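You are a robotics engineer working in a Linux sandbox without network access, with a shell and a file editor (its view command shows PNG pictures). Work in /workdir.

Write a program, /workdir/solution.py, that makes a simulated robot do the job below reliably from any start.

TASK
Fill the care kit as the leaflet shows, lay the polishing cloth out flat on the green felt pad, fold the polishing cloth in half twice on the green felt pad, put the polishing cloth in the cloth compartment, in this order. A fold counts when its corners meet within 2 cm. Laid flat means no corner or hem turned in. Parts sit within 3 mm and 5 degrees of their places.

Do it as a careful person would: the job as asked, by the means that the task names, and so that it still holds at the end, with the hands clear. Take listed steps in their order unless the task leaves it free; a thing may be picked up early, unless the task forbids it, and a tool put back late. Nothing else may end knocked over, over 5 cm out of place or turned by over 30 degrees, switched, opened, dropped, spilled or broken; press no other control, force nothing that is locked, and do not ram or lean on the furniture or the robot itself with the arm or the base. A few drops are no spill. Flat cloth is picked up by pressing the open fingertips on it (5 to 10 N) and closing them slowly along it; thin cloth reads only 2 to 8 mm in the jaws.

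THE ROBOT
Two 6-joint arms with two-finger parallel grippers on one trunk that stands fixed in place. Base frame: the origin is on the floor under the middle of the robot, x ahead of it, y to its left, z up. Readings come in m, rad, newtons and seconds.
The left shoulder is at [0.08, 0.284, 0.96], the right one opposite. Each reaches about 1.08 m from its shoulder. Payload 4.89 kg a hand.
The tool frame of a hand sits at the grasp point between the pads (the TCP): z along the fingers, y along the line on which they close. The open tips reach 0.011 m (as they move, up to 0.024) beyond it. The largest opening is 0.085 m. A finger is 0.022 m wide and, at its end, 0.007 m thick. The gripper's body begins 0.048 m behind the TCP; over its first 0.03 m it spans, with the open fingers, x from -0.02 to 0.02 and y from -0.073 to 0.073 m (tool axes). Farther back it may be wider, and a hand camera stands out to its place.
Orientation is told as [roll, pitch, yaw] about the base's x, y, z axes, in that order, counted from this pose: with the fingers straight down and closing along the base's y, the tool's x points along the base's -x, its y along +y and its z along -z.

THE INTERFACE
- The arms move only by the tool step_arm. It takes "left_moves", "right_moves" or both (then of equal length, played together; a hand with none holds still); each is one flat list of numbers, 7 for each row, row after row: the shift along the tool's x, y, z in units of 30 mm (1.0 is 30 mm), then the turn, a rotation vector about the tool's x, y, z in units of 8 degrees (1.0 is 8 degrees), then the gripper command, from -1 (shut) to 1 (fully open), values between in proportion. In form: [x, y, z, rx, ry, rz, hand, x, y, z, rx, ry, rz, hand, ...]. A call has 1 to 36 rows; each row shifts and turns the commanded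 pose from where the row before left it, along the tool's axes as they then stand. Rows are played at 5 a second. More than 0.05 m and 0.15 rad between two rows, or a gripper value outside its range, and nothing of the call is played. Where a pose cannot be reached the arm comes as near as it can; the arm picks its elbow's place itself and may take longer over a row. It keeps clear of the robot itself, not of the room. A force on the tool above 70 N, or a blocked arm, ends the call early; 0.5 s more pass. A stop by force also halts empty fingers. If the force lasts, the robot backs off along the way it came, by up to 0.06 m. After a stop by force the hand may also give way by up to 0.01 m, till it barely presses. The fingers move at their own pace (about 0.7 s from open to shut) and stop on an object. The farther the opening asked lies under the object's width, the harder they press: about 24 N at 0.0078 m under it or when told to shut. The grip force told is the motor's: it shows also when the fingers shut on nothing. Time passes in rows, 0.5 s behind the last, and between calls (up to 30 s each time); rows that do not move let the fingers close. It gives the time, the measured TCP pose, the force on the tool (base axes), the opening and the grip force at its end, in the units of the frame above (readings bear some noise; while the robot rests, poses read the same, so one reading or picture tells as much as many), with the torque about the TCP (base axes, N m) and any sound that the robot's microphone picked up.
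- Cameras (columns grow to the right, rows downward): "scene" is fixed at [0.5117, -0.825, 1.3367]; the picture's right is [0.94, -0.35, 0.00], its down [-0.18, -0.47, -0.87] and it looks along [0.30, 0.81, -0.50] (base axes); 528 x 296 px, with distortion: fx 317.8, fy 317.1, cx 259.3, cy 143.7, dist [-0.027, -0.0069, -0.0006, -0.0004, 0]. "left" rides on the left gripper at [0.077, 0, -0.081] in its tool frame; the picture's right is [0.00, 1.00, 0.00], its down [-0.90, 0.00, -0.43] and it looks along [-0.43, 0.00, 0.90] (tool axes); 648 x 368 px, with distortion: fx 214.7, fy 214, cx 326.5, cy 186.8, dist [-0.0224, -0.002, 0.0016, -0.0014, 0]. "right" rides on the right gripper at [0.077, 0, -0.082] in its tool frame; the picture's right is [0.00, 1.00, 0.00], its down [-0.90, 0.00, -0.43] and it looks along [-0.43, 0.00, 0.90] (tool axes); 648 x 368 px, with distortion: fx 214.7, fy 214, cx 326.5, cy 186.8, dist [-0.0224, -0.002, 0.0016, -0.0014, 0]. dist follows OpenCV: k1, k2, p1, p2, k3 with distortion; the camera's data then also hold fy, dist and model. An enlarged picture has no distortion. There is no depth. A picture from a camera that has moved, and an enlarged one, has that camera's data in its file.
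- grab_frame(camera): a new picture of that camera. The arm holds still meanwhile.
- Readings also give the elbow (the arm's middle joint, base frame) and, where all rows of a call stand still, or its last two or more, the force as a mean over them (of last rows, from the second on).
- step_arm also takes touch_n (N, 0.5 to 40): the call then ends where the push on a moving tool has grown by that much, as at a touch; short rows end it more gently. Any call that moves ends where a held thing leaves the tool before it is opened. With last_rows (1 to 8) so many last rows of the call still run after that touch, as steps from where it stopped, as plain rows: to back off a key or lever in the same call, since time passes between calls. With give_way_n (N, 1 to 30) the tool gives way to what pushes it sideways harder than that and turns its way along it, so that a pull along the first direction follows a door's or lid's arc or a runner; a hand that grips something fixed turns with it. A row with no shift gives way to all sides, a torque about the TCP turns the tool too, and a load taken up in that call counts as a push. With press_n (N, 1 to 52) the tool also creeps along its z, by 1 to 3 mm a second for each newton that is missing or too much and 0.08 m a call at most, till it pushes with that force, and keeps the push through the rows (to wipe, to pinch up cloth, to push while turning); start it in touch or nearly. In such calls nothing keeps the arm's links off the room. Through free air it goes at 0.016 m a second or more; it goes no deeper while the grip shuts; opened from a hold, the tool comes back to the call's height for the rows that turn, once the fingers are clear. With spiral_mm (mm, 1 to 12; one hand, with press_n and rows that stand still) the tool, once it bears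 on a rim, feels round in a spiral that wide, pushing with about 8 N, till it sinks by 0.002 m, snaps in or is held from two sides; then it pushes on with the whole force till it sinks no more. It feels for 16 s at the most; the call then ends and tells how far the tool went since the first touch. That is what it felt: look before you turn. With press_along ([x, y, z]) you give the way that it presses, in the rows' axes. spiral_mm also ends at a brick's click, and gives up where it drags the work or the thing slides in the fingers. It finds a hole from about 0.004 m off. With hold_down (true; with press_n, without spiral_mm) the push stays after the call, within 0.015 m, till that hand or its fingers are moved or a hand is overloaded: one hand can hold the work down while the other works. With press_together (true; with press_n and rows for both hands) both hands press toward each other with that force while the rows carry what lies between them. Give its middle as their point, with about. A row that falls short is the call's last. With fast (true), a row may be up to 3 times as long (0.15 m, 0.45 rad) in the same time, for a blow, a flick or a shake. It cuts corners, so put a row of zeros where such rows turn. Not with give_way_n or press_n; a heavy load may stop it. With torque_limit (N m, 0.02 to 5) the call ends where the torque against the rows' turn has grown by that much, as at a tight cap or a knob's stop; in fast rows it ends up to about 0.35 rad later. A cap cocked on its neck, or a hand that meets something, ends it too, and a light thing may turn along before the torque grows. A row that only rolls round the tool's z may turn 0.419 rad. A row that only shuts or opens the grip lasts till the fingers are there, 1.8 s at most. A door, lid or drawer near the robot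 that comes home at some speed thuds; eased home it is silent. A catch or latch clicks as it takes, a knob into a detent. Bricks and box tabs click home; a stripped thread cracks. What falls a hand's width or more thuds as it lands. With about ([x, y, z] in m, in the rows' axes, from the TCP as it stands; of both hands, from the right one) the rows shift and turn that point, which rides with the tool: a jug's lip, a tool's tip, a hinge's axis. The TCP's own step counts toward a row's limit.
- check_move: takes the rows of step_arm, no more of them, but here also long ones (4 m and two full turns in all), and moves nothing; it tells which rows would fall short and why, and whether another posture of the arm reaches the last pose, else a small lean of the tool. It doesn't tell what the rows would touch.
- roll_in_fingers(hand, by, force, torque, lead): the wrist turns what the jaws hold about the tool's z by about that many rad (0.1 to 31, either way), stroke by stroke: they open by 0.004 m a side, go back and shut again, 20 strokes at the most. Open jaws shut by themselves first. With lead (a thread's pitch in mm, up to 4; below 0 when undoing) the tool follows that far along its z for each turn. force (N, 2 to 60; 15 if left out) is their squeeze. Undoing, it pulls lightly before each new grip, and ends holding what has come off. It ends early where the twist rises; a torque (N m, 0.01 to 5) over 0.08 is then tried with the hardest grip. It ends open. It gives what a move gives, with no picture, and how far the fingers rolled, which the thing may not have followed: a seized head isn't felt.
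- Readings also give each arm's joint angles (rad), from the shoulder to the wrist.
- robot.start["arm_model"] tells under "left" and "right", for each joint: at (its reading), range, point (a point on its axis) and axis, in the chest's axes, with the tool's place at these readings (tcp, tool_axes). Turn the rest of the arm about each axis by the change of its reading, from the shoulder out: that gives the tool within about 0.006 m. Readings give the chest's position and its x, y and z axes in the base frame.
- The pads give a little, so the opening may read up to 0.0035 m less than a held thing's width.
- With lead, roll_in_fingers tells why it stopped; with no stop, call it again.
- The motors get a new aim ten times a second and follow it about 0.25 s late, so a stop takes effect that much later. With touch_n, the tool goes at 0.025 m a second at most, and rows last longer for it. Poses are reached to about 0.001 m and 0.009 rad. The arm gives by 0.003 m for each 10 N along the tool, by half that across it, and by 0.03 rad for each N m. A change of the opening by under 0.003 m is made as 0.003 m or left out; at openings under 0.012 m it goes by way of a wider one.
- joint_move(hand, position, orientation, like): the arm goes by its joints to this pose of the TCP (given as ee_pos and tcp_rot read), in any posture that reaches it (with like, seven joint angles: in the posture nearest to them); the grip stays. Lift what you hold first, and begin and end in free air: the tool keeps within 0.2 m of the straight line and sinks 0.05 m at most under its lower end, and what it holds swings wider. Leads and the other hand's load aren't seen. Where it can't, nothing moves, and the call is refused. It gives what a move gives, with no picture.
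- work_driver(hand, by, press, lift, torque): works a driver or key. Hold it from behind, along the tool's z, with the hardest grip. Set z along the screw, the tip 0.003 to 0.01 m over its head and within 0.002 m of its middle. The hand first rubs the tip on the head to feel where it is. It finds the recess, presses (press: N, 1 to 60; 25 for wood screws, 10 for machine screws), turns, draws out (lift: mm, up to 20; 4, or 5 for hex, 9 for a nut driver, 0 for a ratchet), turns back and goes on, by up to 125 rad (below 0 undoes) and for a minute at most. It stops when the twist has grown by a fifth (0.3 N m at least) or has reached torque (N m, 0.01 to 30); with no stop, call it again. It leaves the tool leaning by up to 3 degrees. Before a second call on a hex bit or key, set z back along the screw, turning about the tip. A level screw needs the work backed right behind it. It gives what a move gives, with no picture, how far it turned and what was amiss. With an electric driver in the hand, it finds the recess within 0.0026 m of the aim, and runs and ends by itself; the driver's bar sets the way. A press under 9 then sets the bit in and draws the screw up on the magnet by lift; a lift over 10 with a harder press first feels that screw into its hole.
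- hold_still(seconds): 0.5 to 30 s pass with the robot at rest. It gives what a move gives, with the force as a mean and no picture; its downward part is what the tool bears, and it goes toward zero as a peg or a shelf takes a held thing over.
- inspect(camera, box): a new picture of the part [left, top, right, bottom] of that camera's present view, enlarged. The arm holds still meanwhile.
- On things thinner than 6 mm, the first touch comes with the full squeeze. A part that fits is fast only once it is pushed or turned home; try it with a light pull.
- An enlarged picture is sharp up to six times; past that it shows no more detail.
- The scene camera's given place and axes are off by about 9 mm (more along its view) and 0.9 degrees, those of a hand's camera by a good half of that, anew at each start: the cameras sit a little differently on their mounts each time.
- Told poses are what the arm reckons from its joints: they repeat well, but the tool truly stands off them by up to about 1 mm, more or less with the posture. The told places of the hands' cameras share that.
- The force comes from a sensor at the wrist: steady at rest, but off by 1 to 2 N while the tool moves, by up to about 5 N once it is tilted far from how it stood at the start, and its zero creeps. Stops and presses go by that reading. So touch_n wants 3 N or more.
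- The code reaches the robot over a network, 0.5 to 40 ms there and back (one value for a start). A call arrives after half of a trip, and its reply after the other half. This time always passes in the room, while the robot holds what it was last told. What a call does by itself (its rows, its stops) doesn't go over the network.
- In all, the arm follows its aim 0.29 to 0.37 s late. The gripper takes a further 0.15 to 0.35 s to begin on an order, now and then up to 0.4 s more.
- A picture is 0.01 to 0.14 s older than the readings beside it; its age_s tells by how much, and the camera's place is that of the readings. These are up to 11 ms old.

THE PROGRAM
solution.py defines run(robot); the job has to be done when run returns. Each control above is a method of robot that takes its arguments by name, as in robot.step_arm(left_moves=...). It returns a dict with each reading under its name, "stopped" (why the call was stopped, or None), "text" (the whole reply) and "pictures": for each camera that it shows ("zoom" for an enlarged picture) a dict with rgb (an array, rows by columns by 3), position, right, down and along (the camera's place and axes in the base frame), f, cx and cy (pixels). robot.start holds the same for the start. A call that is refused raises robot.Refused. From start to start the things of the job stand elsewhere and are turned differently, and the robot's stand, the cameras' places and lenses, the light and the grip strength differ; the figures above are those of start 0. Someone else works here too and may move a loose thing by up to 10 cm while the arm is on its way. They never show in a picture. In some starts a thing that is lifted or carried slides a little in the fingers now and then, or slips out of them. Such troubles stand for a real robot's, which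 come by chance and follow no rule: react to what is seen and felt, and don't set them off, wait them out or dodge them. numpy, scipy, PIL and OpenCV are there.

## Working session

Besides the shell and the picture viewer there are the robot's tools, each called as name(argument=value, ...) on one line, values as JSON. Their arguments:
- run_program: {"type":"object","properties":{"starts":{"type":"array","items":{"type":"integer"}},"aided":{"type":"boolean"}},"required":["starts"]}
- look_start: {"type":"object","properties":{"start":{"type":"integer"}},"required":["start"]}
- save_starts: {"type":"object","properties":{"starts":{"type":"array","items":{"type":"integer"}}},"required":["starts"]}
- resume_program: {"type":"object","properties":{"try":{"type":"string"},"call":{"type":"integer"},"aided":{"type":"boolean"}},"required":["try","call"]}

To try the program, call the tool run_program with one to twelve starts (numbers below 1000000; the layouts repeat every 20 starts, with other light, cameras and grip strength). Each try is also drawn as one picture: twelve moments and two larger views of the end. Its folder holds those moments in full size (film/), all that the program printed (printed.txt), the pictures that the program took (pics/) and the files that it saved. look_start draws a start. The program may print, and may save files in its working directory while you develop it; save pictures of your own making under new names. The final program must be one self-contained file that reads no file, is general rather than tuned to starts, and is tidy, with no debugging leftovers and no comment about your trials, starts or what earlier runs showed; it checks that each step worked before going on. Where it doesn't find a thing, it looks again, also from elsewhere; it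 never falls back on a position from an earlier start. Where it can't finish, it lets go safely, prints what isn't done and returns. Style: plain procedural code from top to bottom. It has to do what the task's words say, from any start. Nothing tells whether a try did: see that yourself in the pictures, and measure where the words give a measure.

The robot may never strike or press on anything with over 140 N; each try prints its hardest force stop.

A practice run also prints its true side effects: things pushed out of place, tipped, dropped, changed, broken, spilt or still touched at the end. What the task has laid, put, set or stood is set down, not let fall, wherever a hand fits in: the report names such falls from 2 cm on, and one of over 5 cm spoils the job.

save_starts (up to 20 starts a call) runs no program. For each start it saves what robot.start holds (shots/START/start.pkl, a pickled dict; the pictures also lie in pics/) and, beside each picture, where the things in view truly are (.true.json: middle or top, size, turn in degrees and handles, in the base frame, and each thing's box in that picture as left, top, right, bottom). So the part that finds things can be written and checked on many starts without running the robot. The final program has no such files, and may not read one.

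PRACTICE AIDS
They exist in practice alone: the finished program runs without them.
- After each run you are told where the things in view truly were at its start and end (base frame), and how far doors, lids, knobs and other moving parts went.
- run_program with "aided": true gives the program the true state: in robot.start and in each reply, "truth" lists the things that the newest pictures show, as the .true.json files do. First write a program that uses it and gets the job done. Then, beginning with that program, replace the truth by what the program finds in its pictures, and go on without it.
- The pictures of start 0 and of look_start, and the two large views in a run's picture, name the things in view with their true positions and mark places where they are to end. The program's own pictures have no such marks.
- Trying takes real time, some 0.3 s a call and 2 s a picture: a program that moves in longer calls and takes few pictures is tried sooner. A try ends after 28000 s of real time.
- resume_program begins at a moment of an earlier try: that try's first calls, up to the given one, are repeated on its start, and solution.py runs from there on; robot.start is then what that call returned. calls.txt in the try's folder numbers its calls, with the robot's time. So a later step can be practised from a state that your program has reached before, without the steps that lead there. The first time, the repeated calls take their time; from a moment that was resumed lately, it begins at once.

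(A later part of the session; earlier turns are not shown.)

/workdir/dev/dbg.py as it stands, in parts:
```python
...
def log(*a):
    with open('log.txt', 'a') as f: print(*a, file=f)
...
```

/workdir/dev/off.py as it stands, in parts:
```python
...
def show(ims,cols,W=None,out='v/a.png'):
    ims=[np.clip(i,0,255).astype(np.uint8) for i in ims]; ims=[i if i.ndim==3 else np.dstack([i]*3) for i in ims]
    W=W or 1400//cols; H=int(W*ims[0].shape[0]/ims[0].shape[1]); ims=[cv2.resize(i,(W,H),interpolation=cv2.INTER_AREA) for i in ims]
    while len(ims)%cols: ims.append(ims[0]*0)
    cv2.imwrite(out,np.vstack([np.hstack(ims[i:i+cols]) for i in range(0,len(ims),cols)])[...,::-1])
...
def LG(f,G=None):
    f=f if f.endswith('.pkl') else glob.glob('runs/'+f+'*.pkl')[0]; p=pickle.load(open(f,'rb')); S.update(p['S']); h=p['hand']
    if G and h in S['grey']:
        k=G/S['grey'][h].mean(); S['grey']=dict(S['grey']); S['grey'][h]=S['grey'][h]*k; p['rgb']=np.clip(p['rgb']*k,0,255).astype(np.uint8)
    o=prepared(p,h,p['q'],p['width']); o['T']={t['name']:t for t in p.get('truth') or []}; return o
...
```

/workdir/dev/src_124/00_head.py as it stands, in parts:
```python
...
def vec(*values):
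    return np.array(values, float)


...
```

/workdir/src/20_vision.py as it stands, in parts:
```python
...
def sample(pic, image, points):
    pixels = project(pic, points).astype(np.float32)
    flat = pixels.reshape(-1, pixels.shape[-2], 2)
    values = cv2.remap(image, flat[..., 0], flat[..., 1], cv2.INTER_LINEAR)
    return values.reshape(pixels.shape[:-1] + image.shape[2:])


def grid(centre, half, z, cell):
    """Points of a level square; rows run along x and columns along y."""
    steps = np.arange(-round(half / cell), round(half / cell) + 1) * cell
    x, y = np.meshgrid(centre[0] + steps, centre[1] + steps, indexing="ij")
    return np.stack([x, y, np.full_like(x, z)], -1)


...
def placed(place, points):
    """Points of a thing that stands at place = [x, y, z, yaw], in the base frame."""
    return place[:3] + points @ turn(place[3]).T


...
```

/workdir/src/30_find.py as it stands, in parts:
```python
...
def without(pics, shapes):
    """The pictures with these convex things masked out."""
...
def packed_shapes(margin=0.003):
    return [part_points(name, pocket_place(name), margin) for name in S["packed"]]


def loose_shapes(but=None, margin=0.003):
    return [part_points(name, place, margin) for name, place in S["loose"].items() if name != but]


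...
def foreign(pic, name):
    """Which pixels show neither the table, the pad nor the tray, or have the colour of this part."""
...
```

run_program(starts=[419,420,421,422,423,424,425,426], aided=true)

```text
start 419: the program ran to its end; ended at 358 s after 274 calls; force stops 0; side effects: none; picture: runs/125_start419/film.png
truly, at the start (base frame, m): cork block middle [0.748, -0.152, 0.755], turned -114.0 degrees; wax tin middle [0.676, -0.061, 0.756], turned -94.0 degrees; wax brush middle [0.672, -0.253, 0.77], turned 28.0 degrees; oil bottle middle [0.756, -0.291, 0.786], turned 53.0 degrees; yellow wax stick middle [0.814, -0.483, 0.771], turned 130.0 degrees; red wax stick middle [0.735, -0.043, 0.771], turned 24.0 degrees; black wax stick middle [0.811, -0.436, 0.771], turned -11.0 degrees; polishing cloth middle [0.932, 0.45, 0.757], its own corners [[0.825, 0.445, 0.742], [0.858, 0.377, 0.748], [1.022, 0.483, 0.741], [0.915, 0.553, 0.741]], 28% lying open; green felt pad top [0.845, 0.165, 0.743], turned -90.0 degrees; cloth compartment top [0.912, -0.15, 0.746], turned -90.0 degrees; care kit tray middle [0.912, -0.22, 0.757], turned -90.0 degrees
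truly, at the end (base frame, m): cork block middle [0.747, -0.152, 0.755], turned -114.0 degrees; wax tin middle [0.781, -0.158, 0.785], turned -98.0 degrees; wax brush middle [0.672, -0.253, 0.77], turned 28.0 degrees; oil bottle middle [0.756, -0.291, 0.786], turned 53.0 degrees; yellow wax stick middle [0.814, -0.483, 0.771], turned 130.0 degrees; red wax stick middle [0.735, -0.043, 0.771], turned 24.0 degrees; black wax stick middle [0.811, -0.436, 0.771], turned -11.0 degrees; polishing cloth middle [0.932, 0.45, 0.757], its own corners [[0.825, 0.445, 0.742], [0.858, 0.377, 0.748], [1.022, 0.483, 0.741], [0.915, 0.553, 0.741]], 28% lying open; green felt pad top [0.845, 0.165, 0.743], turned -90.0 degrees; cloth compartment top [0.912, -0.15, 0.746], turned -90.0 degrees; care kit tray middle [0.912, -0.22, 0.757], turned -90.0 degrees; leaflet middle [1.151, -0.286, 0.873], turned -86.0 degrees
stuck the wax tin could not be packed
DROP wax tin wall [-0.111, 0.064, 0.075]
fetch False
fetch False
STUCK wax tin
358 446

start 420: the program ran to its end; ended at 515 s after 372 calls; force stops 0; side effects: none; picture: runs/125_start420/film.png
truly, at the start (base frame, m): cork block middle [0.742, -0.123, 0.755], turned 178.0 degrees; wax tin middle [0.687, -0.008, 0.756], turned -85.0 degrees; wax brush middle [0.757, -0.22, 0.77], turned -63.0 degrees; oil bottle middle [0.757, -0.307, 0.786], turned -105.0 degrees; yellow wax stick middle [0.7, -0.277, 0.771], turned -88.0 degrees; red wax stick middle [0.686, -0.15, 0.771], turned 168.0 degrees; black wax stick middle [0.776, -0.425, 0.771], turned 149.0 degrees; polishing cloth middle [0.948, 0.533, 0.757], its own corners [[0.846, 0.575, 0.741], [0.845, 0.498, 0.75], [1.034, 0.529, 0.741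], [0.968, 0.628, 0.742]], 30% lying open; green felt pad top [0.845, 0.215, 0.743], turned -90.0 degrees; cloth compartment top [0.912, -0.1, 0.746], turned -90.0 degrees; care kit tray middle [0.912, -0.17, 0.757], turned -90.0 degrees
truly, at the end (base frame, m): cork block middle [0.882, -0.237, 0.761], turned -90.0 degrees; wax tin middle [0.971, -0.238, 0.762], turned -80.0 degrees; wax brush middle [0.702, -0.245, 0.762], turned -91.0 degrees; oil bottle middle [0.757, -0.307, 0.786], turned -105.0 degrees; yellow wax stick middle [0.7, -0.277, 0.771], turned -88.0 degrees; red wax stick middle [0.686, -0.15, 0.771], turned 168.0 degrees; black wax stick middle [0.776, -0.425, 0.771], turned 149.0 degrees; polishing cloth middle [0.948, 0.533, 0.757], its own corners [[0.846, 0.575, 0.741], [0.845, 0.498, 0.75], [1.034, 0.529, 0.741], [0.968, 0.628, 0.742]], 30% lying open; green felt pad top [0.845, 0.215, 0.743], turned -90.0 degrees; cloth compartment top [0.913, -0.098, 0.746], turned -90.0 degrees; care kit tray middle [0.912, -0.168, 0.757], turned -90.0 degrees
stuck the wax brush could not be packed
DROP wax tin wall [-0.122, 0.078, 0.076]
stand_up wax tin False
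fetch True
ok wax tin 158
DROP wax brush wall [-0.109, -0.067, 0.097]
fetch False
fetch False
fetch False
STUCK wax brush
515 594

start 421: the program ran to its end; ended at 594 s after 434 calls; force stops 0; side effects: none; picture: runs/125_start421/film.png
truly, at the start (base frame, m): cork block middle [0.743, -0.076, 0.755], turned -88.0 degrees; wax tin middle [0.747, -0.001, 0.756], turned 93.0 degrees; wax brush middle [0.668, -0.162, 0.77], turned -174.0 degrees; oil bottle middle [0.734, -0.317, 0.786], turned 154.0 degrees; yellow wax stick middle [0.839, -0.391, 0.771], turned 150.0 degrees; red wax stick middle [0.675, -0.275, 0.771], turned -86.0 degrees; black wax stick middle [0.673, -0.094, 0.771], turned -63.0 degrees; polishing cloth middle [0.89, 0.503, 0.758], its own corners [[0.814, 0.563, 0.756], [0.79, 0.495, 0.749], [0.984, 0.458, 0.741], [0.955, 0.592, 0.741]], 27% lying open; green felt pad top [0.845, 0.215, 0.743], turned -90.0 degrees; cloth compartment top [0.912, -0.1, 0.746], turned -90.0 degrees
truly, at the end (base frame, m): cork block middle [0.883, -0.236, 0.761], turned -90.0 degrees; wax tin middle [0.971, -0.236, 0.762], turned 93.0 degrees; wax brush middle [0.973, -0.302, 0.776], turned -175.0 degrees; oil bottle middle [0.917, -0.302, 0.792], turned 151.0 degrees; yellow wax stick middle [0.836, -0.279, 0.777], turned 150.0 degrees; red wax stick middle [0.835, -0.317, 0.777], turned 99.0 degrees; black wax stick middle [0.828, -0.257, 0.793], turned -56.0 degrees; polishing cloth middle [0.89, 0.503, 0.758], its own corners [[0.814, 0.563, 0.756], [0.79, 0.495, 0.749], [0.984, 0.458, 0.741], [0.955, 0.592, 0.741]], 27% lying open; green felt pad top [0.845, 0.215, 0.743], turned -90.0 degrees; leaflet middle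 [1.179, -0.189, 0.873], turned -91.0 degrees; care kit tray middle [0.912, -0.167, 0.757], turned -90.0 degrees
stuck the black wax stick could not be packed
DROP oil bottle over [-0.029, -0.137, 0.096]
ok oil bottle 59
DROP red wax stick wall [-0.101, -0.145, 0.109]
stand_up red wax stick True
ok red wax stick 80
DROP black wax stick over [-0.084, -0.092, 0.128]
STUCK black wax stick
594 649

start 422: the program ran to its end; ended at 411 s after 279 calls; force stops 0; side effects: none; picture: runs/125_start422/film.png
truly, at the start (base frame, m): cork block middle [0.752, -0.131, 0.755], turned -90.0 degrees; wax tin middle [0.757, -0.05, 0.756], turned -58.0 degrees; wax brush middle [0.75, -0.31, 0.77], turned 153.0 degrees; oil bottle middle [0.671, -0.068, 0.786], turned -131.0 degrees; yellow wax stick middle [0.691, -0.425, 0.771], turned 44.0 degrees; red wax stick middle [0.731, -0.386, 0.771], turned -48.0 degrees; black wax stick middle [0.677, -0.156, 0.771], turned 173.0 degrees; polishing cloth middle [0.911, 0.526, 0.759], its own corners [[0.82, 0.546, 0.746], [0.835, 0.468, 0.756], [0.999, 0.542, 0.741], [0.944, 0.636, 0.741]], 26% lying open; green felt pad top [0.845, 0.165, 0.743], turned -90.0 degrees; cloth compartment top [0.912, -0.15, 0.746], turned -90.0 degrees; care kit tray middle [0.912, -0.22, 0.757], turned -90.0 degrees
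truly, at the end (base frame, m): cork block middle [0.881, -0.287, 0.761], turned -90.0 degrees; wax tin middle [0.969, -0.289, 0.762], turned -68.0 degrees; wax brush middle [0.756, 0.072, 0.765], turned -80.0 degrees; oil bottle middle [0.671, -0.068, 0.786], turned -131.0 degrees; yellow wax stick middle [0.691, -0.425, 0.771], turned 44.0 degrees; red wax stick middle [0.731, -0.386, 0.771], turned -48.0 degrees; black wax stick middle [0.677, -0.156, 0.771], turned 173.0 degrees; polishing cloth middle [0.911, 0.526, 0.759], its own corners [[0.82, 0.546, 0.746], [0.835, 0.468, 0.756], [0.999, 0.542, 0.741], [0.944, 0.636, 0.741]], 26% lying open; green felt pad top [0.845, 0.165, 0.743], turned -90.0 degrees; cloth compartment top [0.912, -0.148, 0.746], turned -90.0 degrees; care kit tray middle [0.912, -0.218, 0.757], turned -90.0 degrees
stuck the wax brush could not be packed
DROP cork block over [-0.069, -0.021, 0.076]
fetch True
ok cork block 98
DROP wax brush wall [-0.119, -0.098, 0.097]
fetch True
fetch True
fetch True
STUCK wax brush
411 480

start 423: the program ran to its end; ended at 339 s after 268 calls; force stops 0; side effects: none; picture: runs/125_start423/film.png
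truly, at the start (base frame, m): cork block middle [0.653, -0.134, 0.755], turned -90.0 degrees; wax tin middle [0.653, -0.056, 0.756], turned 169.0 degrees; wax brush middle [0.694, -0.377, 0.77], turned 8.0 degrees; oil bottle middle [0.668, -0.221, 0.786], turned -110.0 degrees; yellow wax stick middle [0.636, -0.363, 0.771], turned -131.0 degrees; red wax stick middle [0.735, -0.537, 0.771], turned -172.0 degrees; black wax stick middle [0.673, -0.459, 0.771], turned -133.0 degrees; polishing cloth middle [0.787, 0.511, 0.757], its own corners [[0.694, 0.546, 0.741], [0.695, 0.467, 0.749], [0.872, 0.515, 0.741], [0.86, 0.607, 0.743]], 28% lying open; green felt pad top [0.795, 0.165, 0.743], turned -90.0 degrees; cloth compartment top [0.862, -0.15, 0.746], turned -90.0 degrees; care kit tray middle [0.862, -0.22, 0.757], turned -90.0 degrees
truly, at the end (base frame, m): cork block middle [0.832, -0.286, 0.761], turned -90.0 degrees; wax tin middle [0.918, -0.288, 0.762], turned 169.0 degrees; wax brush middle [0.92, -0.353, 0.776], turned 7.0 degrees; oil bottle middle [0.813, -0.295, 0.793], turned -91.0 degrees; yellow wax stick middle [0.636, -0.363, 0.771], turned -131.0 degrees; red wax stick middle [0.735, -0.537, 0.771], turned -172.0 degrees; black wax stick middle [0.673, -0.459, 0.771], turned -133.0 degrees; polishing cloth middle [0.787, 0.511, 0.757], its own corners [[0.694, 0.546, 0.741], [0.695, 0.467, 0.749], [0.872, 0.515, 0.741], [0.86, 0.607, 0.743]], 28% lying open; green felt pad top [0.795, 0.165, 0.743], turned -90.0 degrees; cloth compartment top [0.862, -0.148, 0.746], turned -90.0 degrees; care kit tray middle [0.862, -0.218, 0.757], turned -90.0 degrees
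stuck the oil bottle could not be packed
DROP oil bottle over [-0.084, -0.076, 0.095]
STUCK oil bottle
338 438

start 424: the program ran to its end; ended at 324 s after 244 calls; force stops 0; side effects: none; picture: runs/125_start424/film.png
truly, at the start (base frame, m): cork block middle [0.689, -0.104, 0.755], turned -93.0 degrees; wax tin middle [0.712, -0.344, 0.756], turned 77.0 degrees; wax brush middle [0.627, -0.329, 0.77], turned -93.0 degrees; oil bottle middle [0.614, -0.265, 0.786], turned -2.0 degrees; yellow wax stick middle [0.714, -0.506, 0.771], turned -4.0 degrees; red wax stick middle [0.717, -0.262, 0.771], turned 30.0 degrees; black wax stick middle [0.898, -0.501, 0.771], turned -16.0 degrees; polishing cloth middle [0.872, 0.437, 0.757], its own corners [[0.802, 0.449, 0.741], [0.786, 0.382, 0.749], [0.955, 0.456, 0.741], [0.882, 0.538, 0.741]], 25% lying open; green felt pad top [0.795, 0.115, 0.743], turned -90.0 degrees; cloth compartment top [0.862, -0.2, 0.746], turned -90.0 degrees; care kit tray middle [0.862, -0.27, 0.757], turned -90.0 degrees
truly, at the end (base frame, m): cork block middle [0.689, -0.104, 0.755], turned -93.0 degrees; wax tin middle [0.826, -0.34, 0.769], turned 78.0 degrees; wax brush middle [0.627, -0.329, 0.77], turned -93.0 degrees; oil bottle middle [0.614, -0.265, 0.786], turned -2.0 degrees; yellow wax stick middle [0.714, -0.506, 0.771], turned -4.0 degrees; red wax stick middle [0.717, -0.262, 0.771], turned 30.0 degrees; black wax stick middle [0.898, -0.501, 0.771], turned -16.0 degrees; polishing cloth middle [0.872, 0.437, 0.757], its own corners [[0.802, 0.449, 0.741], [0.786, 0.382, 0.749], [0.955, 0.456, 0.741], [0.882, 0.538, 0.741]], 25% lying open; green felt pad top [0.795, 0.115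, 0.743], turned -90.0 degrees; cloth compartment top [0.862, -0.2, 0.746], turned -90.0 degrees; care kit tray middle [0.862, -0.27, 0.757], turned -90.0 degrees
stuck the wax tin could not be packed
DROP wax tin over [-0.037, -0.073, 0.075]
fetch False
fetch False
fetch False
STUCK wax tin
324 418

start 425: the program ran to its end; ended at 391 s after 304 calls; force stops 0; side effects: none; picture: runs/125_start425/film.png
truly, at the start (base frame, m): cork block middle [0.66, -0.166, 0.755], turned 94.0 degrees; wax tin middle [0.7, -0.092, 0.756], turned -87.0 degrees; wax brush middle [0.716, -0.259, 0.77], turned -115.0 degrees; oil bottle middle [0.668, -0.332, 0.786], turned 10.0 degrees; yellow wax stick middle [0.65, -0.48, 0.771], turned 3.0 degrees; red wax stick middle [0.663, -0.244, 0.771], turned 84.0 degrees; black wax stick middle [0.647, -0.393, 0.771], turned 97.0 degrees; polishing cloth middle [0.795, 0.476, 0.756], its own corners [[0.685, 0.485, 0.741], [0.709, 0.412, 0.75], [0.871, 0.496, 0.741], [0.841, 0.581, 0.741]], 29% lying open; green felt pad top [0.795, 0.115, 0.743], turned -90.0 degrees; cloth compartment top [0.862, -0.2, 0.746], turned -90.0 degrees; care kit tray middle [0.862, -0.27, 0.757], turned -90.0 degrees
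truly, at the end (base frame, m): cork block middle [0.833, -0.337, 0.761], turned 90.0 degrees; wax tin middle [0.92, -0.338, 0.762], turned -87.0 degrees; wax brush middle [0.867, -0.418, 0.784], turned -158.0 degrees; oil bottle middle [0.668, -0.332, 0.786], turned 10.0 degrees; yellow wax stick middle [0.65, -0.48, 0.771], turned 3.0 degrees; red wax stick middle [0.663, -0.244, 0.771], turned 84.0 degrees; black wax stick middle [0.647, -0.393, 0.771], turned 97.0 degrees; polishing cloth middle [0.795, 0.476, 0.756], its own corners [[0.685, 0.485, 0.741], [0.709, 0.412, 0.75], [0.871, 0.496, 0.741], [0.841, 0.581, 0.741]], 29% lying open; green felt pad top [0.795, 0.115, 0.743], turned -90.0 degrees; cloth compartment top [0.862, -0.198, 0.746], turned -90.0 degrees; care kit tray middle [0.862, -0.268, 0.757], turned -90.0 degrees; leaflet middle [1.122, -0.274, 0.873], turned -100.0 degrees
stuck the wax brush could not be packed
DROP cork block wall [-0.112, 0.013, 0.075]
fetch True
ok cork block 93
DROP wax brush over [-0.001, -0.096, 0.097]
STUCK wax brush
391 493

start 426: the program ran to its end; ended at 309 s after 247 calls; force stops 0; side effects: none; picture: runs/125_start426/film.png
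truly, at the start (base frame, m): cork block middle [0.671, -0.163, 0.755], turned -71.0 degrees; wax tin middle [0.676, -0.055, 0.756], turned -82.0 degrees; wax brush middle [0.715, -0.524, 0.77], turned -51.0 degrees; oil bottle middle [0.717, -0.283, 0.786], turned 118.0 degrees; yellow wax stick middle [0.636, -0.459, 0.771], turned 116.0 degrees; red wax stick middle [0.653, -0.281, 0.771], turned -88.0 degrees; black wax stick middle [0.652, -0.358, 0.771], turned -99.0 degrees; polishing cloth middle [0.813, 0.548, 0.755], its own corners [[0.731, 0.549, 0.741], [0.729, 0.48, 0.75], [0.919, 0.574, 0.741], [0.802, 0.639, 0.741]], 29% lying open; green felt pad top [0.795, 0.165, 0.743], turned -90.0 degrees; cloth compartment top [0.862, -0.15, 0.746], turned -90.0 degrees
truly, at the end (base frame, m): cork block middle [0.671, -0.163, 0.755], turned -71.0 degrees; wax tin middle [0.826, -0.199, 0.762], turned -88.0 degrees; wax brush middle [0.715, -0.524, 0.77], turned -51.0 degrees; oil bottle middle [0.717, -0.283, 0.786], turned 118.0 degrees; yellow wax stick middle [0.636, -0.459, 0.771], turned 116.0 degrees; red wax stick middle [0.653, -0.281, 0.771], turned -88.0 degrees; black wax stick middle [0.652, -0.358, 0.771], turned -99.0 degrees; polishing cloth middle [0.813, 0.548, 0.755], its own corners [[0.731, 0.549, 0.741], [0.729, 0.48, 0.75], [0.919, 0.574, 0.741], [0.802, 0.639, 0.741]], 29% lying open; green felt pad top [0.795, 0.165, 0.743], turned -90.0 degrees; cloth compartment top [0.862, -0.15, 0.746], turned -90.0 degrees; care kit tray middle [0.862, -0.22, 0.757], turned -90.0 degrees
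stuck the wax tin could not be packed
DROP wax tin over [-0.035, 0.021, 0.075]
fetch False
fetch False
fetch False
STUCK wax tin
309 430
```

```bash
cd /workdir; for s in 419 420 421 422 423 424 425 426; do echo "== $s"; grep -E "^   ! (DROP|lump|grasp|fetch|lying|stand|ok)|fetch_stray.*stopped" runs/125_start$s/log.txt | sed 's/np.float64//; s/stopped in.*/STOP/' | cut -c1-130 | awk '{k=$0} k!=p {print} {p=k}' | head -22; done
```

```text
== 419
   ! DROP wax tin wall [-0.111, 0.064, 0.075]
   ! lying wax tin [0.784, -0.168, 0.739, 3.589] 0.55 [0.781, -0.158, 0.785]
   ! lying wax tin [0.78, -0.151, 0.739, 2.583] 0.65 [0.781, -0.158, 0.785]
   ! lying wax tin [0.782, -0.154, 0.739, -0.317] 0.5 [0.781, -0.158, 0.785]
   ! lying wax tin [0.78, -0.17, 0.739, 0.09] 0.43 [0.781, -0.158, 0.785]
   ! lying wax tin [0.782, -0.168, 0.739, 3.553] 0.64 [0.781, -0.158, 0.785]
   ! lying wax tin [0.777, -0.151, 0.739, -0.08] 0.52 [0.781, -0.158, 0.785]
   ! lying wax tin [0.78, -0.153, 0.739, -0.331] 0.61 [0.781, -0.158, 0.785]
   ! lying wax tin [0.777, -0.154, 0.739, -0.098] 0.57 [0.781, -0.158, 0.785]
   ! lump wax tin ([0.795, -0.149, 0.776], [0.044, 0.068, 0.088]) [0.781, -0.158, 0.785]
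   ! lump wax tin ([0.792, -0.159, 0.783], [0.042, 0.062, 0.082]) [0.781, -0.158, 0.785]
   ! grasp ([0.79, -0.16, 0.774, -1.396, 0.0, 0.0], (0.048))
#92 t=130.9 search_for/fetch_stray r q=[0.7898, -0.1595, 0.7996, -1.391, -0.0048, 0.0042] F=[0.0, 0.6, 1.2] w=0.0482 STOP
   ! fetch False
   ! lying wax tin [0.771, -0.17, 0.739, -0.059] 0.44 [0.781, -0.158, 0.785]
   ! lump wax tin ([0.902, -0.571, 0.781], [0.1, 0.068, 0.072]) [0.781, -0.158, 0.785]
   ! lump wax tin 0 [0.781, -0.158, 0.785]
   ! lying wax tin [0.761, -0.143, 0.739, 2.793] 0.0 [0.781, -0.158, 0.785]
   ! lying wax tin [0.783, -0.168, 0.739, 3.624] 0.57 [0.781, -0.158, 0.785]
   ! lying wax tin [0.781, -0.151, 0.739, -0.163] 0.54 [0.781, -0.158, 0.785]
   ! lump wax tin ([1.046, -0.436, 0.78], [0.064, 0.088, 0.088]) [0.781, -0.158, 0.785]
   ! lump wax tin 0 [0.781, -0.158, 0.785]
== 420
   ! DROP wax tin wall [-0.122, 0.078, 0.076]
   ! lying wax tin [0.801, -0.093, 0.74, 6.561] 0.33 [0.784, -0.093, 0.787]
   ! lying wax tin [0.799, -0.099, 0.74, -0.303] 0.36 [0.784, -0.093, 0.787]
   ! lying wax tin [0.799, -0.09, 0.74, 0.432] 0.42 [0.784, -0.093, 0.787]
   ! lying wax tin [0.808, -0.097, 0.74, 3.204] 0.43 [0.784, -0.093, 0.787]
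   ! lying wax tin [0.772, -0.102, 0.74, 3.197] 0.53 [0.784, -0.093, 0.787]
   ! lying wax tin [0.8, -0.088, 0.74, 0.357] 0.71 [0.784, -0.093, 0.787]
   ! stand_up wax tin False
   ! lump wax tin ([0.786, -0.091, 0.782], [0.056, 0.08, 0.096]) [0.784, -0.093, 0.787]
   ! lump wax tin ([0.785, -0.093, 0.779], [0.052, 0.062, 0.09]) [0.784, -0.093, 0.787]
   ! grasp ([0.783, -0.093, 0.772, -1.571, 0.0, 0.0], (0.056))
#99 t=150.7 fetch_stray/lower_onto r q=[0.7761, 0.1237, 0.7497, -1.571, -0.0, -0.002] F=[1.0, -0.3, 0.8] w=0.0556 STOP
   ! fetch True
   ! lying wax tin [0.773, 0.123, 0.743, 0.206] 0.45 [0.777, 0.124, 0.759]
   ! ok wax tin 158
   ! DROP wax brush wall [-0.109, -0.067, 0.097]
   ! lying wax brush [0.705, -0.237, 0.74, 3.139] 0.36 [0.703, -0.237, 0.762]
   ! lying wax brush [0.705, -0.237, 0.74, 3.138] 0.36 [0.703, -0.237, 0.762]
   ! lying wax brush [0.705, -0.237, 0.74, 3.134] 0.37 [0.703, -0.237, 0.762]
   ! lump wax brush ([0.697, -0.237, 0.768], [0.048, 0.04, 0.076]) [0.703, -0.237, 0.762]
   ! lump wax brush ([0.697, -0.239, 0.762], [0.038, 0.044, 0.056]) [0.703, -0.237, 0.762]
   ! grasp ([0.694, -0.239, 0.746, -1.571, 0.0, 0.0], (0.048))
== 421
   ! lying wax tin [0.768, -0.008, 0.739, 2.794] 0.0 [0.747, 0.0, 0.756]
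   ! lying wax brush [0.709, -0.232, 0.739, -0.02] 0.32 [0.698, -0.231, 0.77]
   ! DROP oil bottle over [-0.029, -0.137, 0.096]
   ! lying oil bottle [0.759, -0.312, 0.739, 0.159] 0.17 [0.733, -0.316, 0.786]
   ! ok oil bottle 59
   ! DROP red wax stick wall [-0.101, -0.145, 0.109]
   ! lying red wax stick [0.769, -0.312, 0.739, 3.141] 0.9 [0.77, -0.312, 0.749]
   ! stand_up red wax stick True
   ! ok red wax stick 80
   ! DROP black wax stick over [-0.084, -0.092, 0.128]
   ! lying black wax stick [0.975, -0.466, 0.739, 0.0] 0.0 [0.828, -0.257, 0.793]
   ! lump black wax stick ([0.9, -0.527, 0.771], [0.116, 0.056, 0.064]) [0.828, -0.257, 0.793]
   ! lump black wax stick 0 [0.828, -0.257, 0.793]
   ! lump black wax stick ([0.906, -0.541, 0.759], [0.12, 0.008, 0.012]) [0.828, -0.257, 0.793]
   ! lump black wax stick 0 [0.828, -0.257, 0.793]
   ! lump black wax stick ([0.657, -0.402, 0.78], [0.032, 0.108, 0.06]) [0.828, -0.257, 0.793]
   ! lump black wax stick 0 [0.828, -0.257, 0.793]
   ! lump black wax stick ([0.908, -0.527, 0.77], [0.116, 0.052, 0.064]) [0.828, -0.257, 0.793]
   ! lump black wax stick 0 [0.828, -0.257, 0.793]
   ! lump black wax stick ([0.908, -0.54, 0.76], [0.12, 0.012, 0.02]) [0.828, -0.257, 0.793]
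   ! lump black wax stick 0 [0.828, -0.257, 0.793]
   ! lump black wax stick ([0.659, -0.402, 0.786], [0.036, 0.116, 0.068]) [0.828, -0.257, 0.793]
== 422
   ! DROP cork block over [-0.069, -0.021, 0.076]
   ! lump cork block ([0.845, -0.242, 0.788], [0.088, 0.052, 0.084]) [0.845, -0.242, 0.789]
   ! lump cork block ([0.846, -0.241, 0.786], [0.088, 0.058, 0.078]) [0.845, -0.242, 0.789]
   ! grasp ([0.846, -0.242, 0.766, 0.0, 0.0, 0.0], (0.062))
   ! fetch True
   ! ok cork block 98
   ! DROP wax brush wall [-0.119, -0.098, 0.097]
   ! lying wax brush [0.68, -0.337, 0.74, 0.16] 0.38 [0.682, -0.336, 0.762]
   ! lying wax brush [0.68, -0.337, 0.74, 0.164] 0.38 [0.682, -0.336, 0.762]
   ! lying wax brush [0.68, -0.336, 0.74, 0.159] 0.38 [0.682, -0.336, 0.762]
   ! lump wax brush ([0.686, -0.335, 0.768], [0.056, 0.044, 0.08]) [0.682, -0.336, 0.762]
   ! lump wax brush ([0.693, -0.335, 0.764], [0.038, 0.042, 0.05]) [0.682, -0.336, 0.762]
   ! grasp ([0.7, -0.333, 0.746, 0.175, 0.0, 0.0], (0.037))
#163 t=245.0 fetch_stray/lower_onto r q=[0.7762, 0.0745, 0.7488, 0.177, -0.0016, -0.0023] F=[0.2, 0.2, 0.8] w=0.028 STOP
   ! fetch True
   ! lying wax brush [0.754, 0.071, 0.743, 0.153] 0.46 [0.755, 0.071, 0.765]
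   ! lying wax brush [0.753, 0.071, 0.743, 0.155] 0.44 [0.755, 0.071, 0.765]
   ! lying wax brush [0.754, 0.071, 0.743, 0.155] 0.43 [0.755, 0.071, 0.765]
   ! lump wax brush ([0.758, 0.058, 0.763], [0.056, 0.076, 0.064]) [0.755, 0.071, 0.765]
   ! lump wax brush ([0.765, 0.073, 0.768], [0.036, 0.042, 0.05]) [0.755, 0.071, 0.765]
   ! grasp ([0.773, 0.074, 0.747, 0.175, 0.0, 0.0], (0.035))
#220 t=329.6 fetch_stray/lower_onto r q=[0.7767, 0.0753, 0.7478, 0.175, 0.0043, -0.0013] F=[0.0, 0.3, 0.1] w=0.028 STOP
== 423
   ! DROP oil bottle over [-0.084, -0.076, 0.095]
   ! lump oil bottle ([0.851, -0.574, 0.777], [0.176, 0.072, 0.084]) [0.813, -0.295, 0.793]
   ! lump oil bottle 0 [0.813, -0.295, 0.793]
   ! lump oil bottle ([0.612, -0.097, 0.782], [0.052, 0.124, 0.092]) [0.813, -0.295, 0.793]
   ! lump oil bottle 0 [0.813, -0.295, 0.793]
   ! lump oil bottle ([0.614, -0.49, 0.787], [0.056, 0.18, 0.096]) [0.813, -0.295, 0.793]
   ! lump oil bottle 0 [0.813, -0.295, 0.793]
   ! lump oil bottle ([0.846, -0.573, 0.778], [0.176, 0.076, 0.088]) [0.813, -0.295, 0.793]
   ! lump oil bottle 0 [0.813, -0.295, 0.793]
   ! lump oil bottle ([0.614, -0.098, 0.786], [0.052, 0.136, 0.092]) [0.813, -0.295, 0.793]
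   ! lump oil bottle 0 [0.813, -0.295, 0.793]
   ! lump oil bottle ([0.614, -0.489, 0.787], [0.056, 0.176, 0.096]) [0.813, -0.295, 0.793]
   ! lump oil bottle 0 [0.813, -0.295, 0.793]
   ! lump oil bottle ([0.852, -0.574, 0.777], [0.176, 0.072, 0.084]) [0.813, -0.295, 0.793]
   ! lump oil bottle 0 [0.813, -0.295, 0.793]
   ! lump oil bottle ([0.612, -0.098, 0.784], [0.052, 0.128, 0.092]) [0.813, -0.295, 0.793]
   ! lump oil bottle 0 [0.813, -0.295, 0.793]
   ! lump oil bottle ([0.614, -0.488, 0.787], [0.056, 0.176, 0.096]) [0.813, -0.295, 0.793]
   ! lump oil bottle 0 [0.813, -0.295, 0.793]
== 424
   ! DROP wax tin over [-0.037, -0.073, 0.075]
   ! lump wax tin ([0.849, -0.623, 0.78], [0.1, 0.064, 0.068]) [0.826, -0.34, 0.769]
   ! lump wax tin 0 [0.826, -0.34, 0.769]
   ! lump wax tin ([0.826, -0.339, 0.783], [0.056, 0.056, 0.052]) [0.826, -0.34, 0.769]
   ! lump wax tin ([0.835, -0.341, 0.78], [0.036, 0.058, 0.046]) [0.826, -0.34, 0.769]
   ! grasp ([0.837, -0.342, 0.766, 1.396, 0.0, 0.0], (0.042))
#80 t=114.3 search_for/fetch_stray r q=[0.8376, -0.3418, 0.7883, 1.391, 0.0016, -0.0023] F=[-0.3, 0.4, 1.4] w=0.0413 STOP
   ! fetch False
   ! lump wax tin ([0.612, -0.534, 0.783], [0.048, 0.108, 0.076]) [0.826, -0.34, 0.769]
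   ! lump wax tin 0 [0.826, -0.34, 0.769]
   ! lump wax tin ([0.847, -0.624, 0.779], [0.104, 0.06, 0.068]) [0.826, -0.34, 0.769]
   ! lump wax tin 0 [0.826, -0.34, 0.769]
   ! lump wax tin ([0.826, -0.339, 0.783], [0.052, 0.056, 0.052]) [0.826, -0.34, 0.769]
   ! lump wax tin ([0.835, -0.341, 0.78], [0.036, 0.06, 0.044]) [0.826, -0.34, 0.769]
   ! grasp ([0.837, -0.342, 0.766, 1.222, 0.0, 0.0], (0.042))
#150 t=205.1 search_for/fetch_stray r q=[0.8368, -0.3425, 0.7868, 1.219, -0.0031, 0.0033] F=[-0.1, 0.6, 1.1] w=0.0425 STOP
   ! fetch False
   ! lump wax tin ([0.612, -0.542, 0.783], [0.048, 0.108, 0.08]) [0.826, -0.34, 0.769]
   ! lump wax tin 0 [0.826, -0.34, 0.769]
   ! lump wax tin ([0.846, -0.623, 0.78], [0.104, 0.064, 0.068]) [0.826, -0.34, 0.769]
   ! lump wax tin 0 [0.826, -0.34, 0.769]
   ! lump wax tin ([0.826, -0.339, 0.783], [0.052, 0.056, 0.052]) [0.826, -0.34, 0.769]
== 425
   ! DROP cork block wall [-0.112, 0.013, 0.075]
   ! lump cork block ([0.788, -0.26, 0.777], [0.088, 0.06, 0.084]) [0.791, -0.26, 0.778]
   ! lump cork block ([0.79, -0.258, 0.778], [0.086, 0.06, 0.08]) [0.791, -0.26, 0.778]
   ! grasp ([0.773, -0.259, 0.77, 0.175, 0.0, 0.0], (0.066))
#75 t=113.7 fetch_stray/lower_onto r q=[0.7247, 0.0252, 0.7677, 0.175, 0.003, 0.0005] F=[-0.2, 0.0, 1.8] w=0.05 STOP
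   ! fetch True
   ! ok cork block 93
   ! DROP wax brush over [-0.001, -0.096, 0.097]
   ! lump wax brush ([0.84, -0.622, 0.78], [0.112, 0.064, 0.072]) [0.867, -0.418, 0.784]
   ! lump wax brush 0 [0.867, -0.418, 0.784]
   ! lying wax brush [0.839, -0.528, 0.739, 0.0] 0.0 [0.867, -0.418, 0.784]
   ! lump wax brush ([0.606, -0.481, 0.778], [0.044, 0.108, 0.076]) [0.867, -0.418, 0.784]
   ! lump wax brush 0 [0.867, -0.418, 0.784]
   ! lump wax brush ([0.856, -0.627, 0.774], [0.112, 0.052, 0.064]) [0.867, -0.418, 0.784]
   ! lump wax brush 0 [0.867, -0.418, 0.784]
   ! lying wax brush [0.843, -0.528, 0.739, 0.0] 0.0 [0.867, -0.418, 0.784]
   ! lump wax brush ([0.865, -0.639, 0.764], [0.116, 0.016, 0.024]) [0.867, -0.418, 0.784]
   ! lump wax brush 0 [0.867, -0.418, 0.784]
   ! lump wax brush ([0.607, -0.478, 0.78], [0.044, 0.112, 0.076]) [0.867, -0.418, 0.784]
   ! lump wax brush 0 [0.867, -0.418, 0.784]
   ! lump wax brush ([0.863, -0.628, 0.773], [0.116, 0.056, 0.064]) [0.867, -0.418, 0.784]
   ! lump wax brush 0 [0.867, -0.418, 0.784]
== 426
   ! DROP wax tin over [-0.035, 0.021, 0.075]
   ! lump wax tin ([0.829, -0.198, 0.772], [0.048, 0.056, 0.076]) [0.826, -0.199, 0.762]
   ! lump wax tin ([0.828, -0.208, 0.796], [0.04, 0.048, 0.06]) [0.826, -0.199, 0.762]
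   ! grasp ([0.829, -0.211, 0.784, 0.175, 0.0, 0.0], (0.031))
   ! fetch False
   ! lump wax tin ([0.816, -0.592, 0.76], [0.108, 0.012, 0.02]) [0.826, -0.199, 0.762]
   ! lump wax tin 0 [0.826, -0.199, 0.762]
   ! lump wax tin ([0.611, -0.501, 0.784], [0.048, 0.108, 0.08]) [0.826, -0.199, 0.762]
   ! lump wax tin 0 [0.826, -0.199, 0.762]
   ! lump wax tin ([0.856, -0.58, 0.77], [0.108, 0.052, 0.064]) [0.826, -0.199, 0.762]
   ! lump wax tin 0 [0.826, -0.199, 0.762]
   ! lump wax tin ([0.815, -0.592, 0.761], [0.108, 0.012, 0.02]) [0.826, -0.199, 0.762]
   ! lump wax tin 0 [0.826, -0.199, 0.762]
   ! lump wax tin ([0.612, -0.508, 0.787], [0.048, 0.108, 0.08]) [0.826, -0.199, 0.762]
   ! lump wax tin 0 [0.826, -0.199, 0.762]
   ! lump wax tin ([0.829, -0.197, 0.771], [0.048, 0.056, 0.068]) [0.826, -0.199, 0.762]
   ! lump wax tin ([0.829, -0.208, 0.794], [0.042, 0.05, 0.058]) [0.826, -0.199, 0.762]
   ! grasp ([0.83, -0.211, 0.783, 0.349, 0.0, 0.0], (0.032))
   ! fetch False
   ! lump wax tin ([0.829, -0.196, 0.772], [0.048, 0.052, 0.072]) [0.826, -0.199, 0.762]
   ! lump wax tin ([0.828, -0.209, 0.798], [0.042, 0.044, 0.06]) [0.826, -0.199, 0.762]
   ! grasp ([0.829, -0.211, 0.785, 0.175, 0.0, 0.0], (0.031))
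```

```bash
cd /workdir; cat > dev/fg2.py <<'E'
exec(open('dev/off.py').read())
import re
ims=[]
def groups(s,run='125'):
    L_=open(f'runs/{run}_start{s}/log.txt').read().split('\n'); out=[]; pics=[]
    for l in L_:
        m=re.search(r'PIC (\d+_\w+)',l)
        if m: pics.append(f'runs/{run}_start{s}/'+m.group(1)+'.pkl')
        m=re.match(r'   ! lump (.*?) [\(0]',l)
        if m:
            fine='look_closely' in pics[-1]
            out.append((m.group(1),fine,pics[-4:] if fine else [p for p in pics if 'overview' in p][-3:]+[p for p in pics if 'look_down' in p][-3:]))
    return out
if __name__=='__main__':
  for s,k in eval(sys.argv[1]):
    name,fine,fs=groups(s)[k]
    for f in fs[-4:]:
        p=LG(f); r=lambda i: np.ascontiguousarray(i[::-1,::-1]); m=foreign(p,name)[...,None]; fr=without([p],packed_shapes()+loose_shapes(name))[0]['free'][...,None]
        e=cv2.morphologyEx(m.astype(np.uint8),cv2.MORPH_GRADIENT,np.ones((3,3)))[...,None]>0
        ims.append(r(np.where(e,(255,0,255),p['rgb']*(0.5+0.5*fr))))
  show(ims,4,390)
E
python3 dev/fg2.py '[(419,1),(420,3),(422,3),(424,3),(426,1),(421,0),(423,0),(425,2)]'
```

```text
(no output)
```

View /workdir/v/a.png

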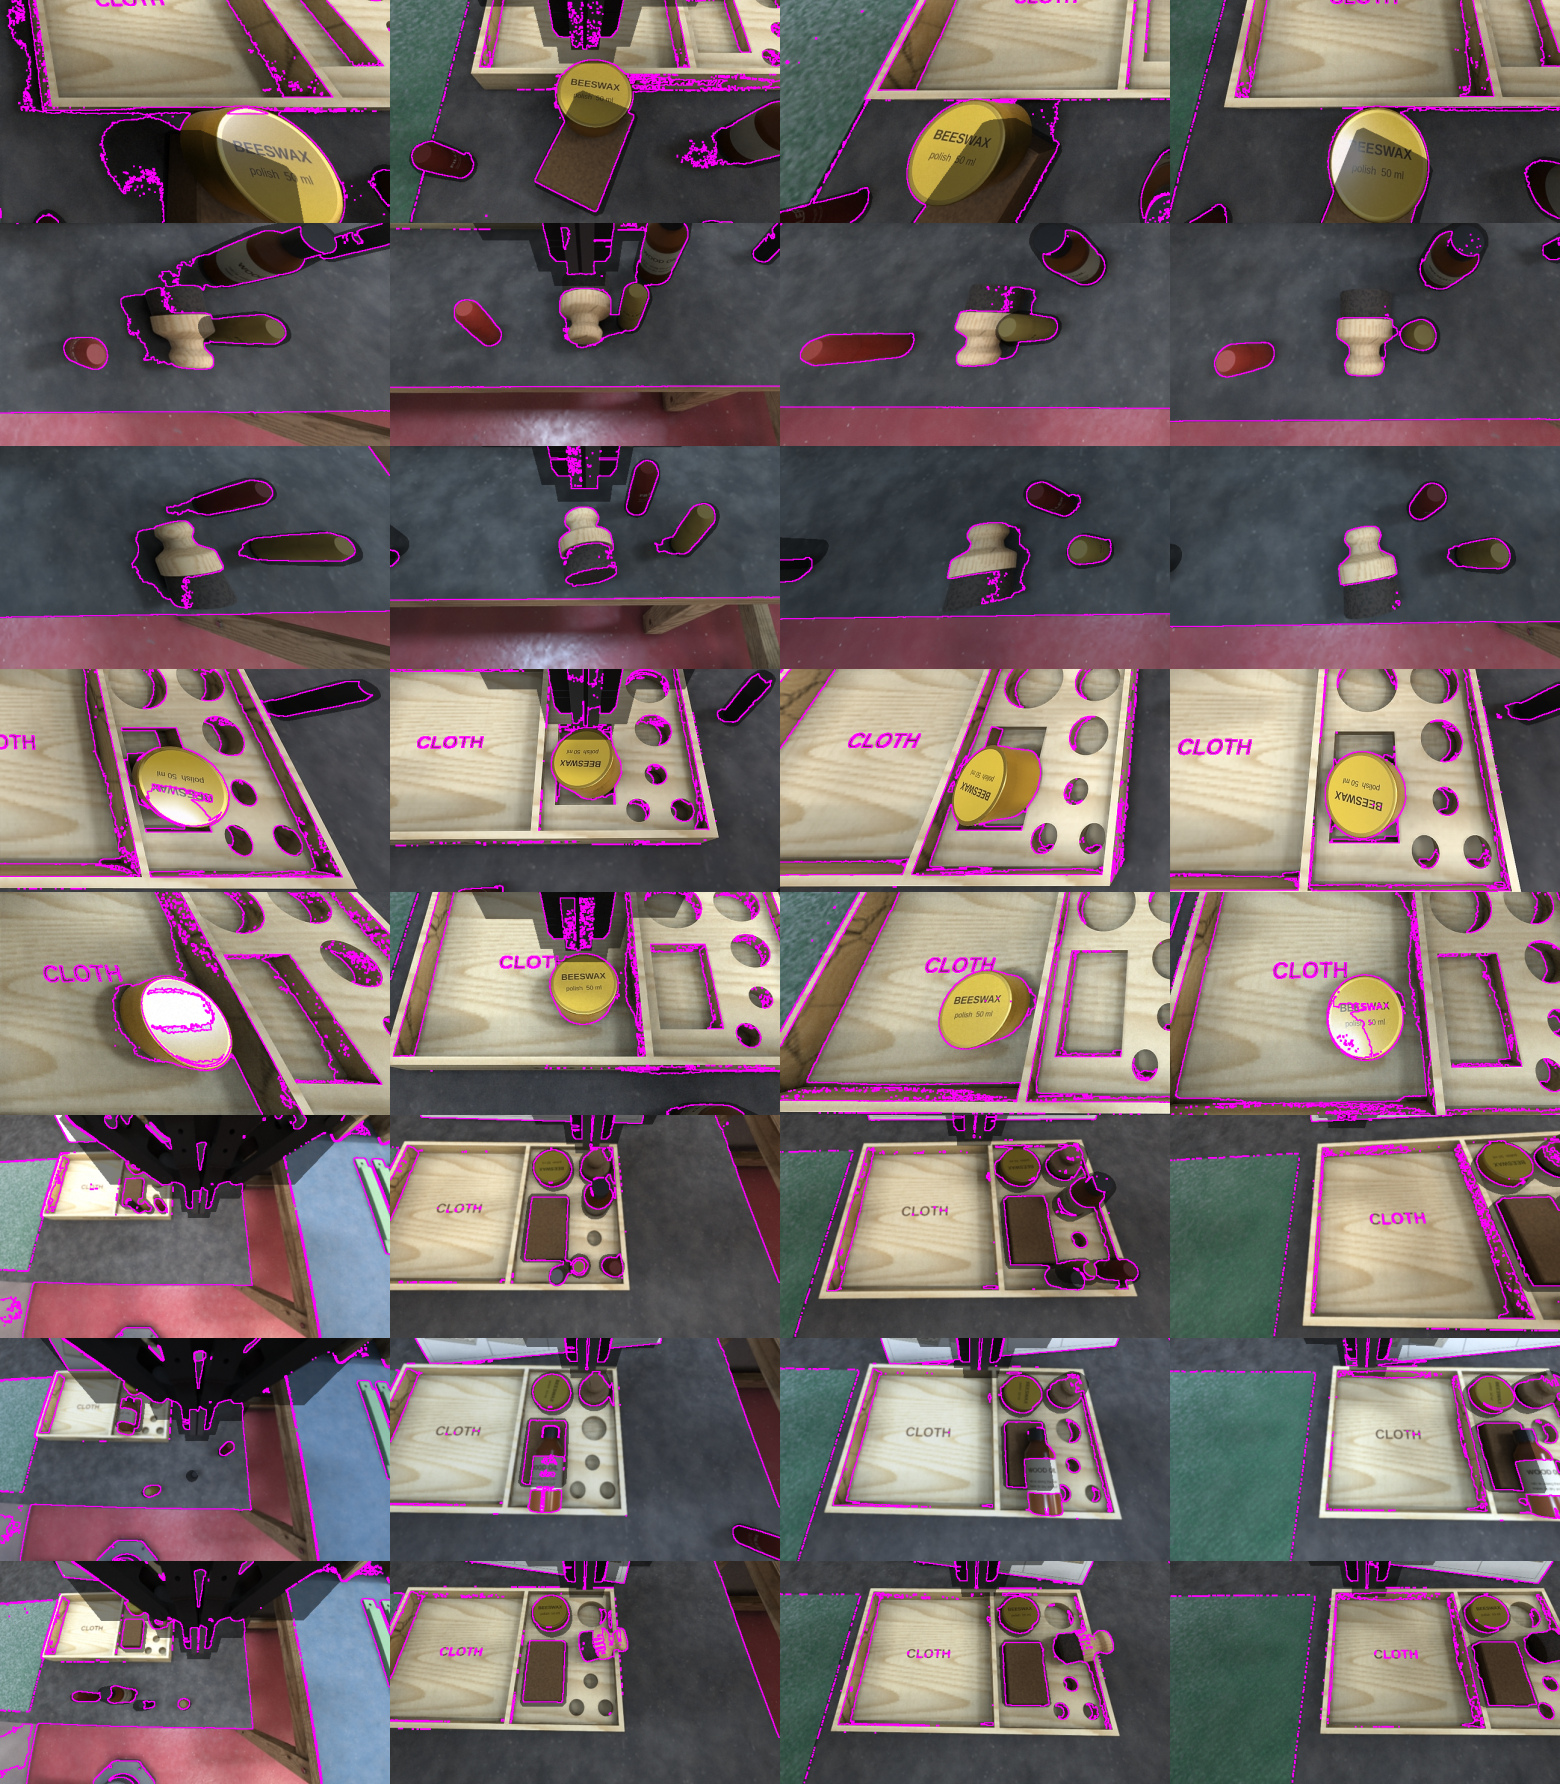

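```bash
cd /workdir; cat > dev/t13.py <<'E'
exec(open('dev/fg2.py').read().split("if __name__")[0])
for s in (420,422):
    name,fine,fs=groups(s)[3]; p=LG(fs[-1]); t=p['T'][name]; print(t)
    yaw={420:3.139,422:0.16}[s]; pl=vec(*t['centre'][:2],0.762,yaw)
    g=placed(pl,grid((0,0),0.04,0,0.0001)); im=sample(p,p['rgb'],g).copy()
    for k in range(-4,5): im[400+k*100-(k==4),:, :]=(255,0,0); im[:,400+k*100-(k==4)]=(255,0,0)
    ims.append(im[::-1,::-1])
show(ims,2,600)
E
python3 dev/t13.py
```

```text
{'name': 'wax brush', 'centre': [0.703, -0.237, 0.762], 'size': [0.044, 0.044, 0.06], 'yaw': -90.0, 'tilt': 90, 'foot_top_z': [0.732, 0.792]}
{'name': 'wax brush', 'centre': [0.682, -0.336, 0.762], 'size': [0.044, 0.044, 0.06], 'yaw': -81.0, 'tilt': 90, 'foot_top_z': [0.735, 0.789]}
```

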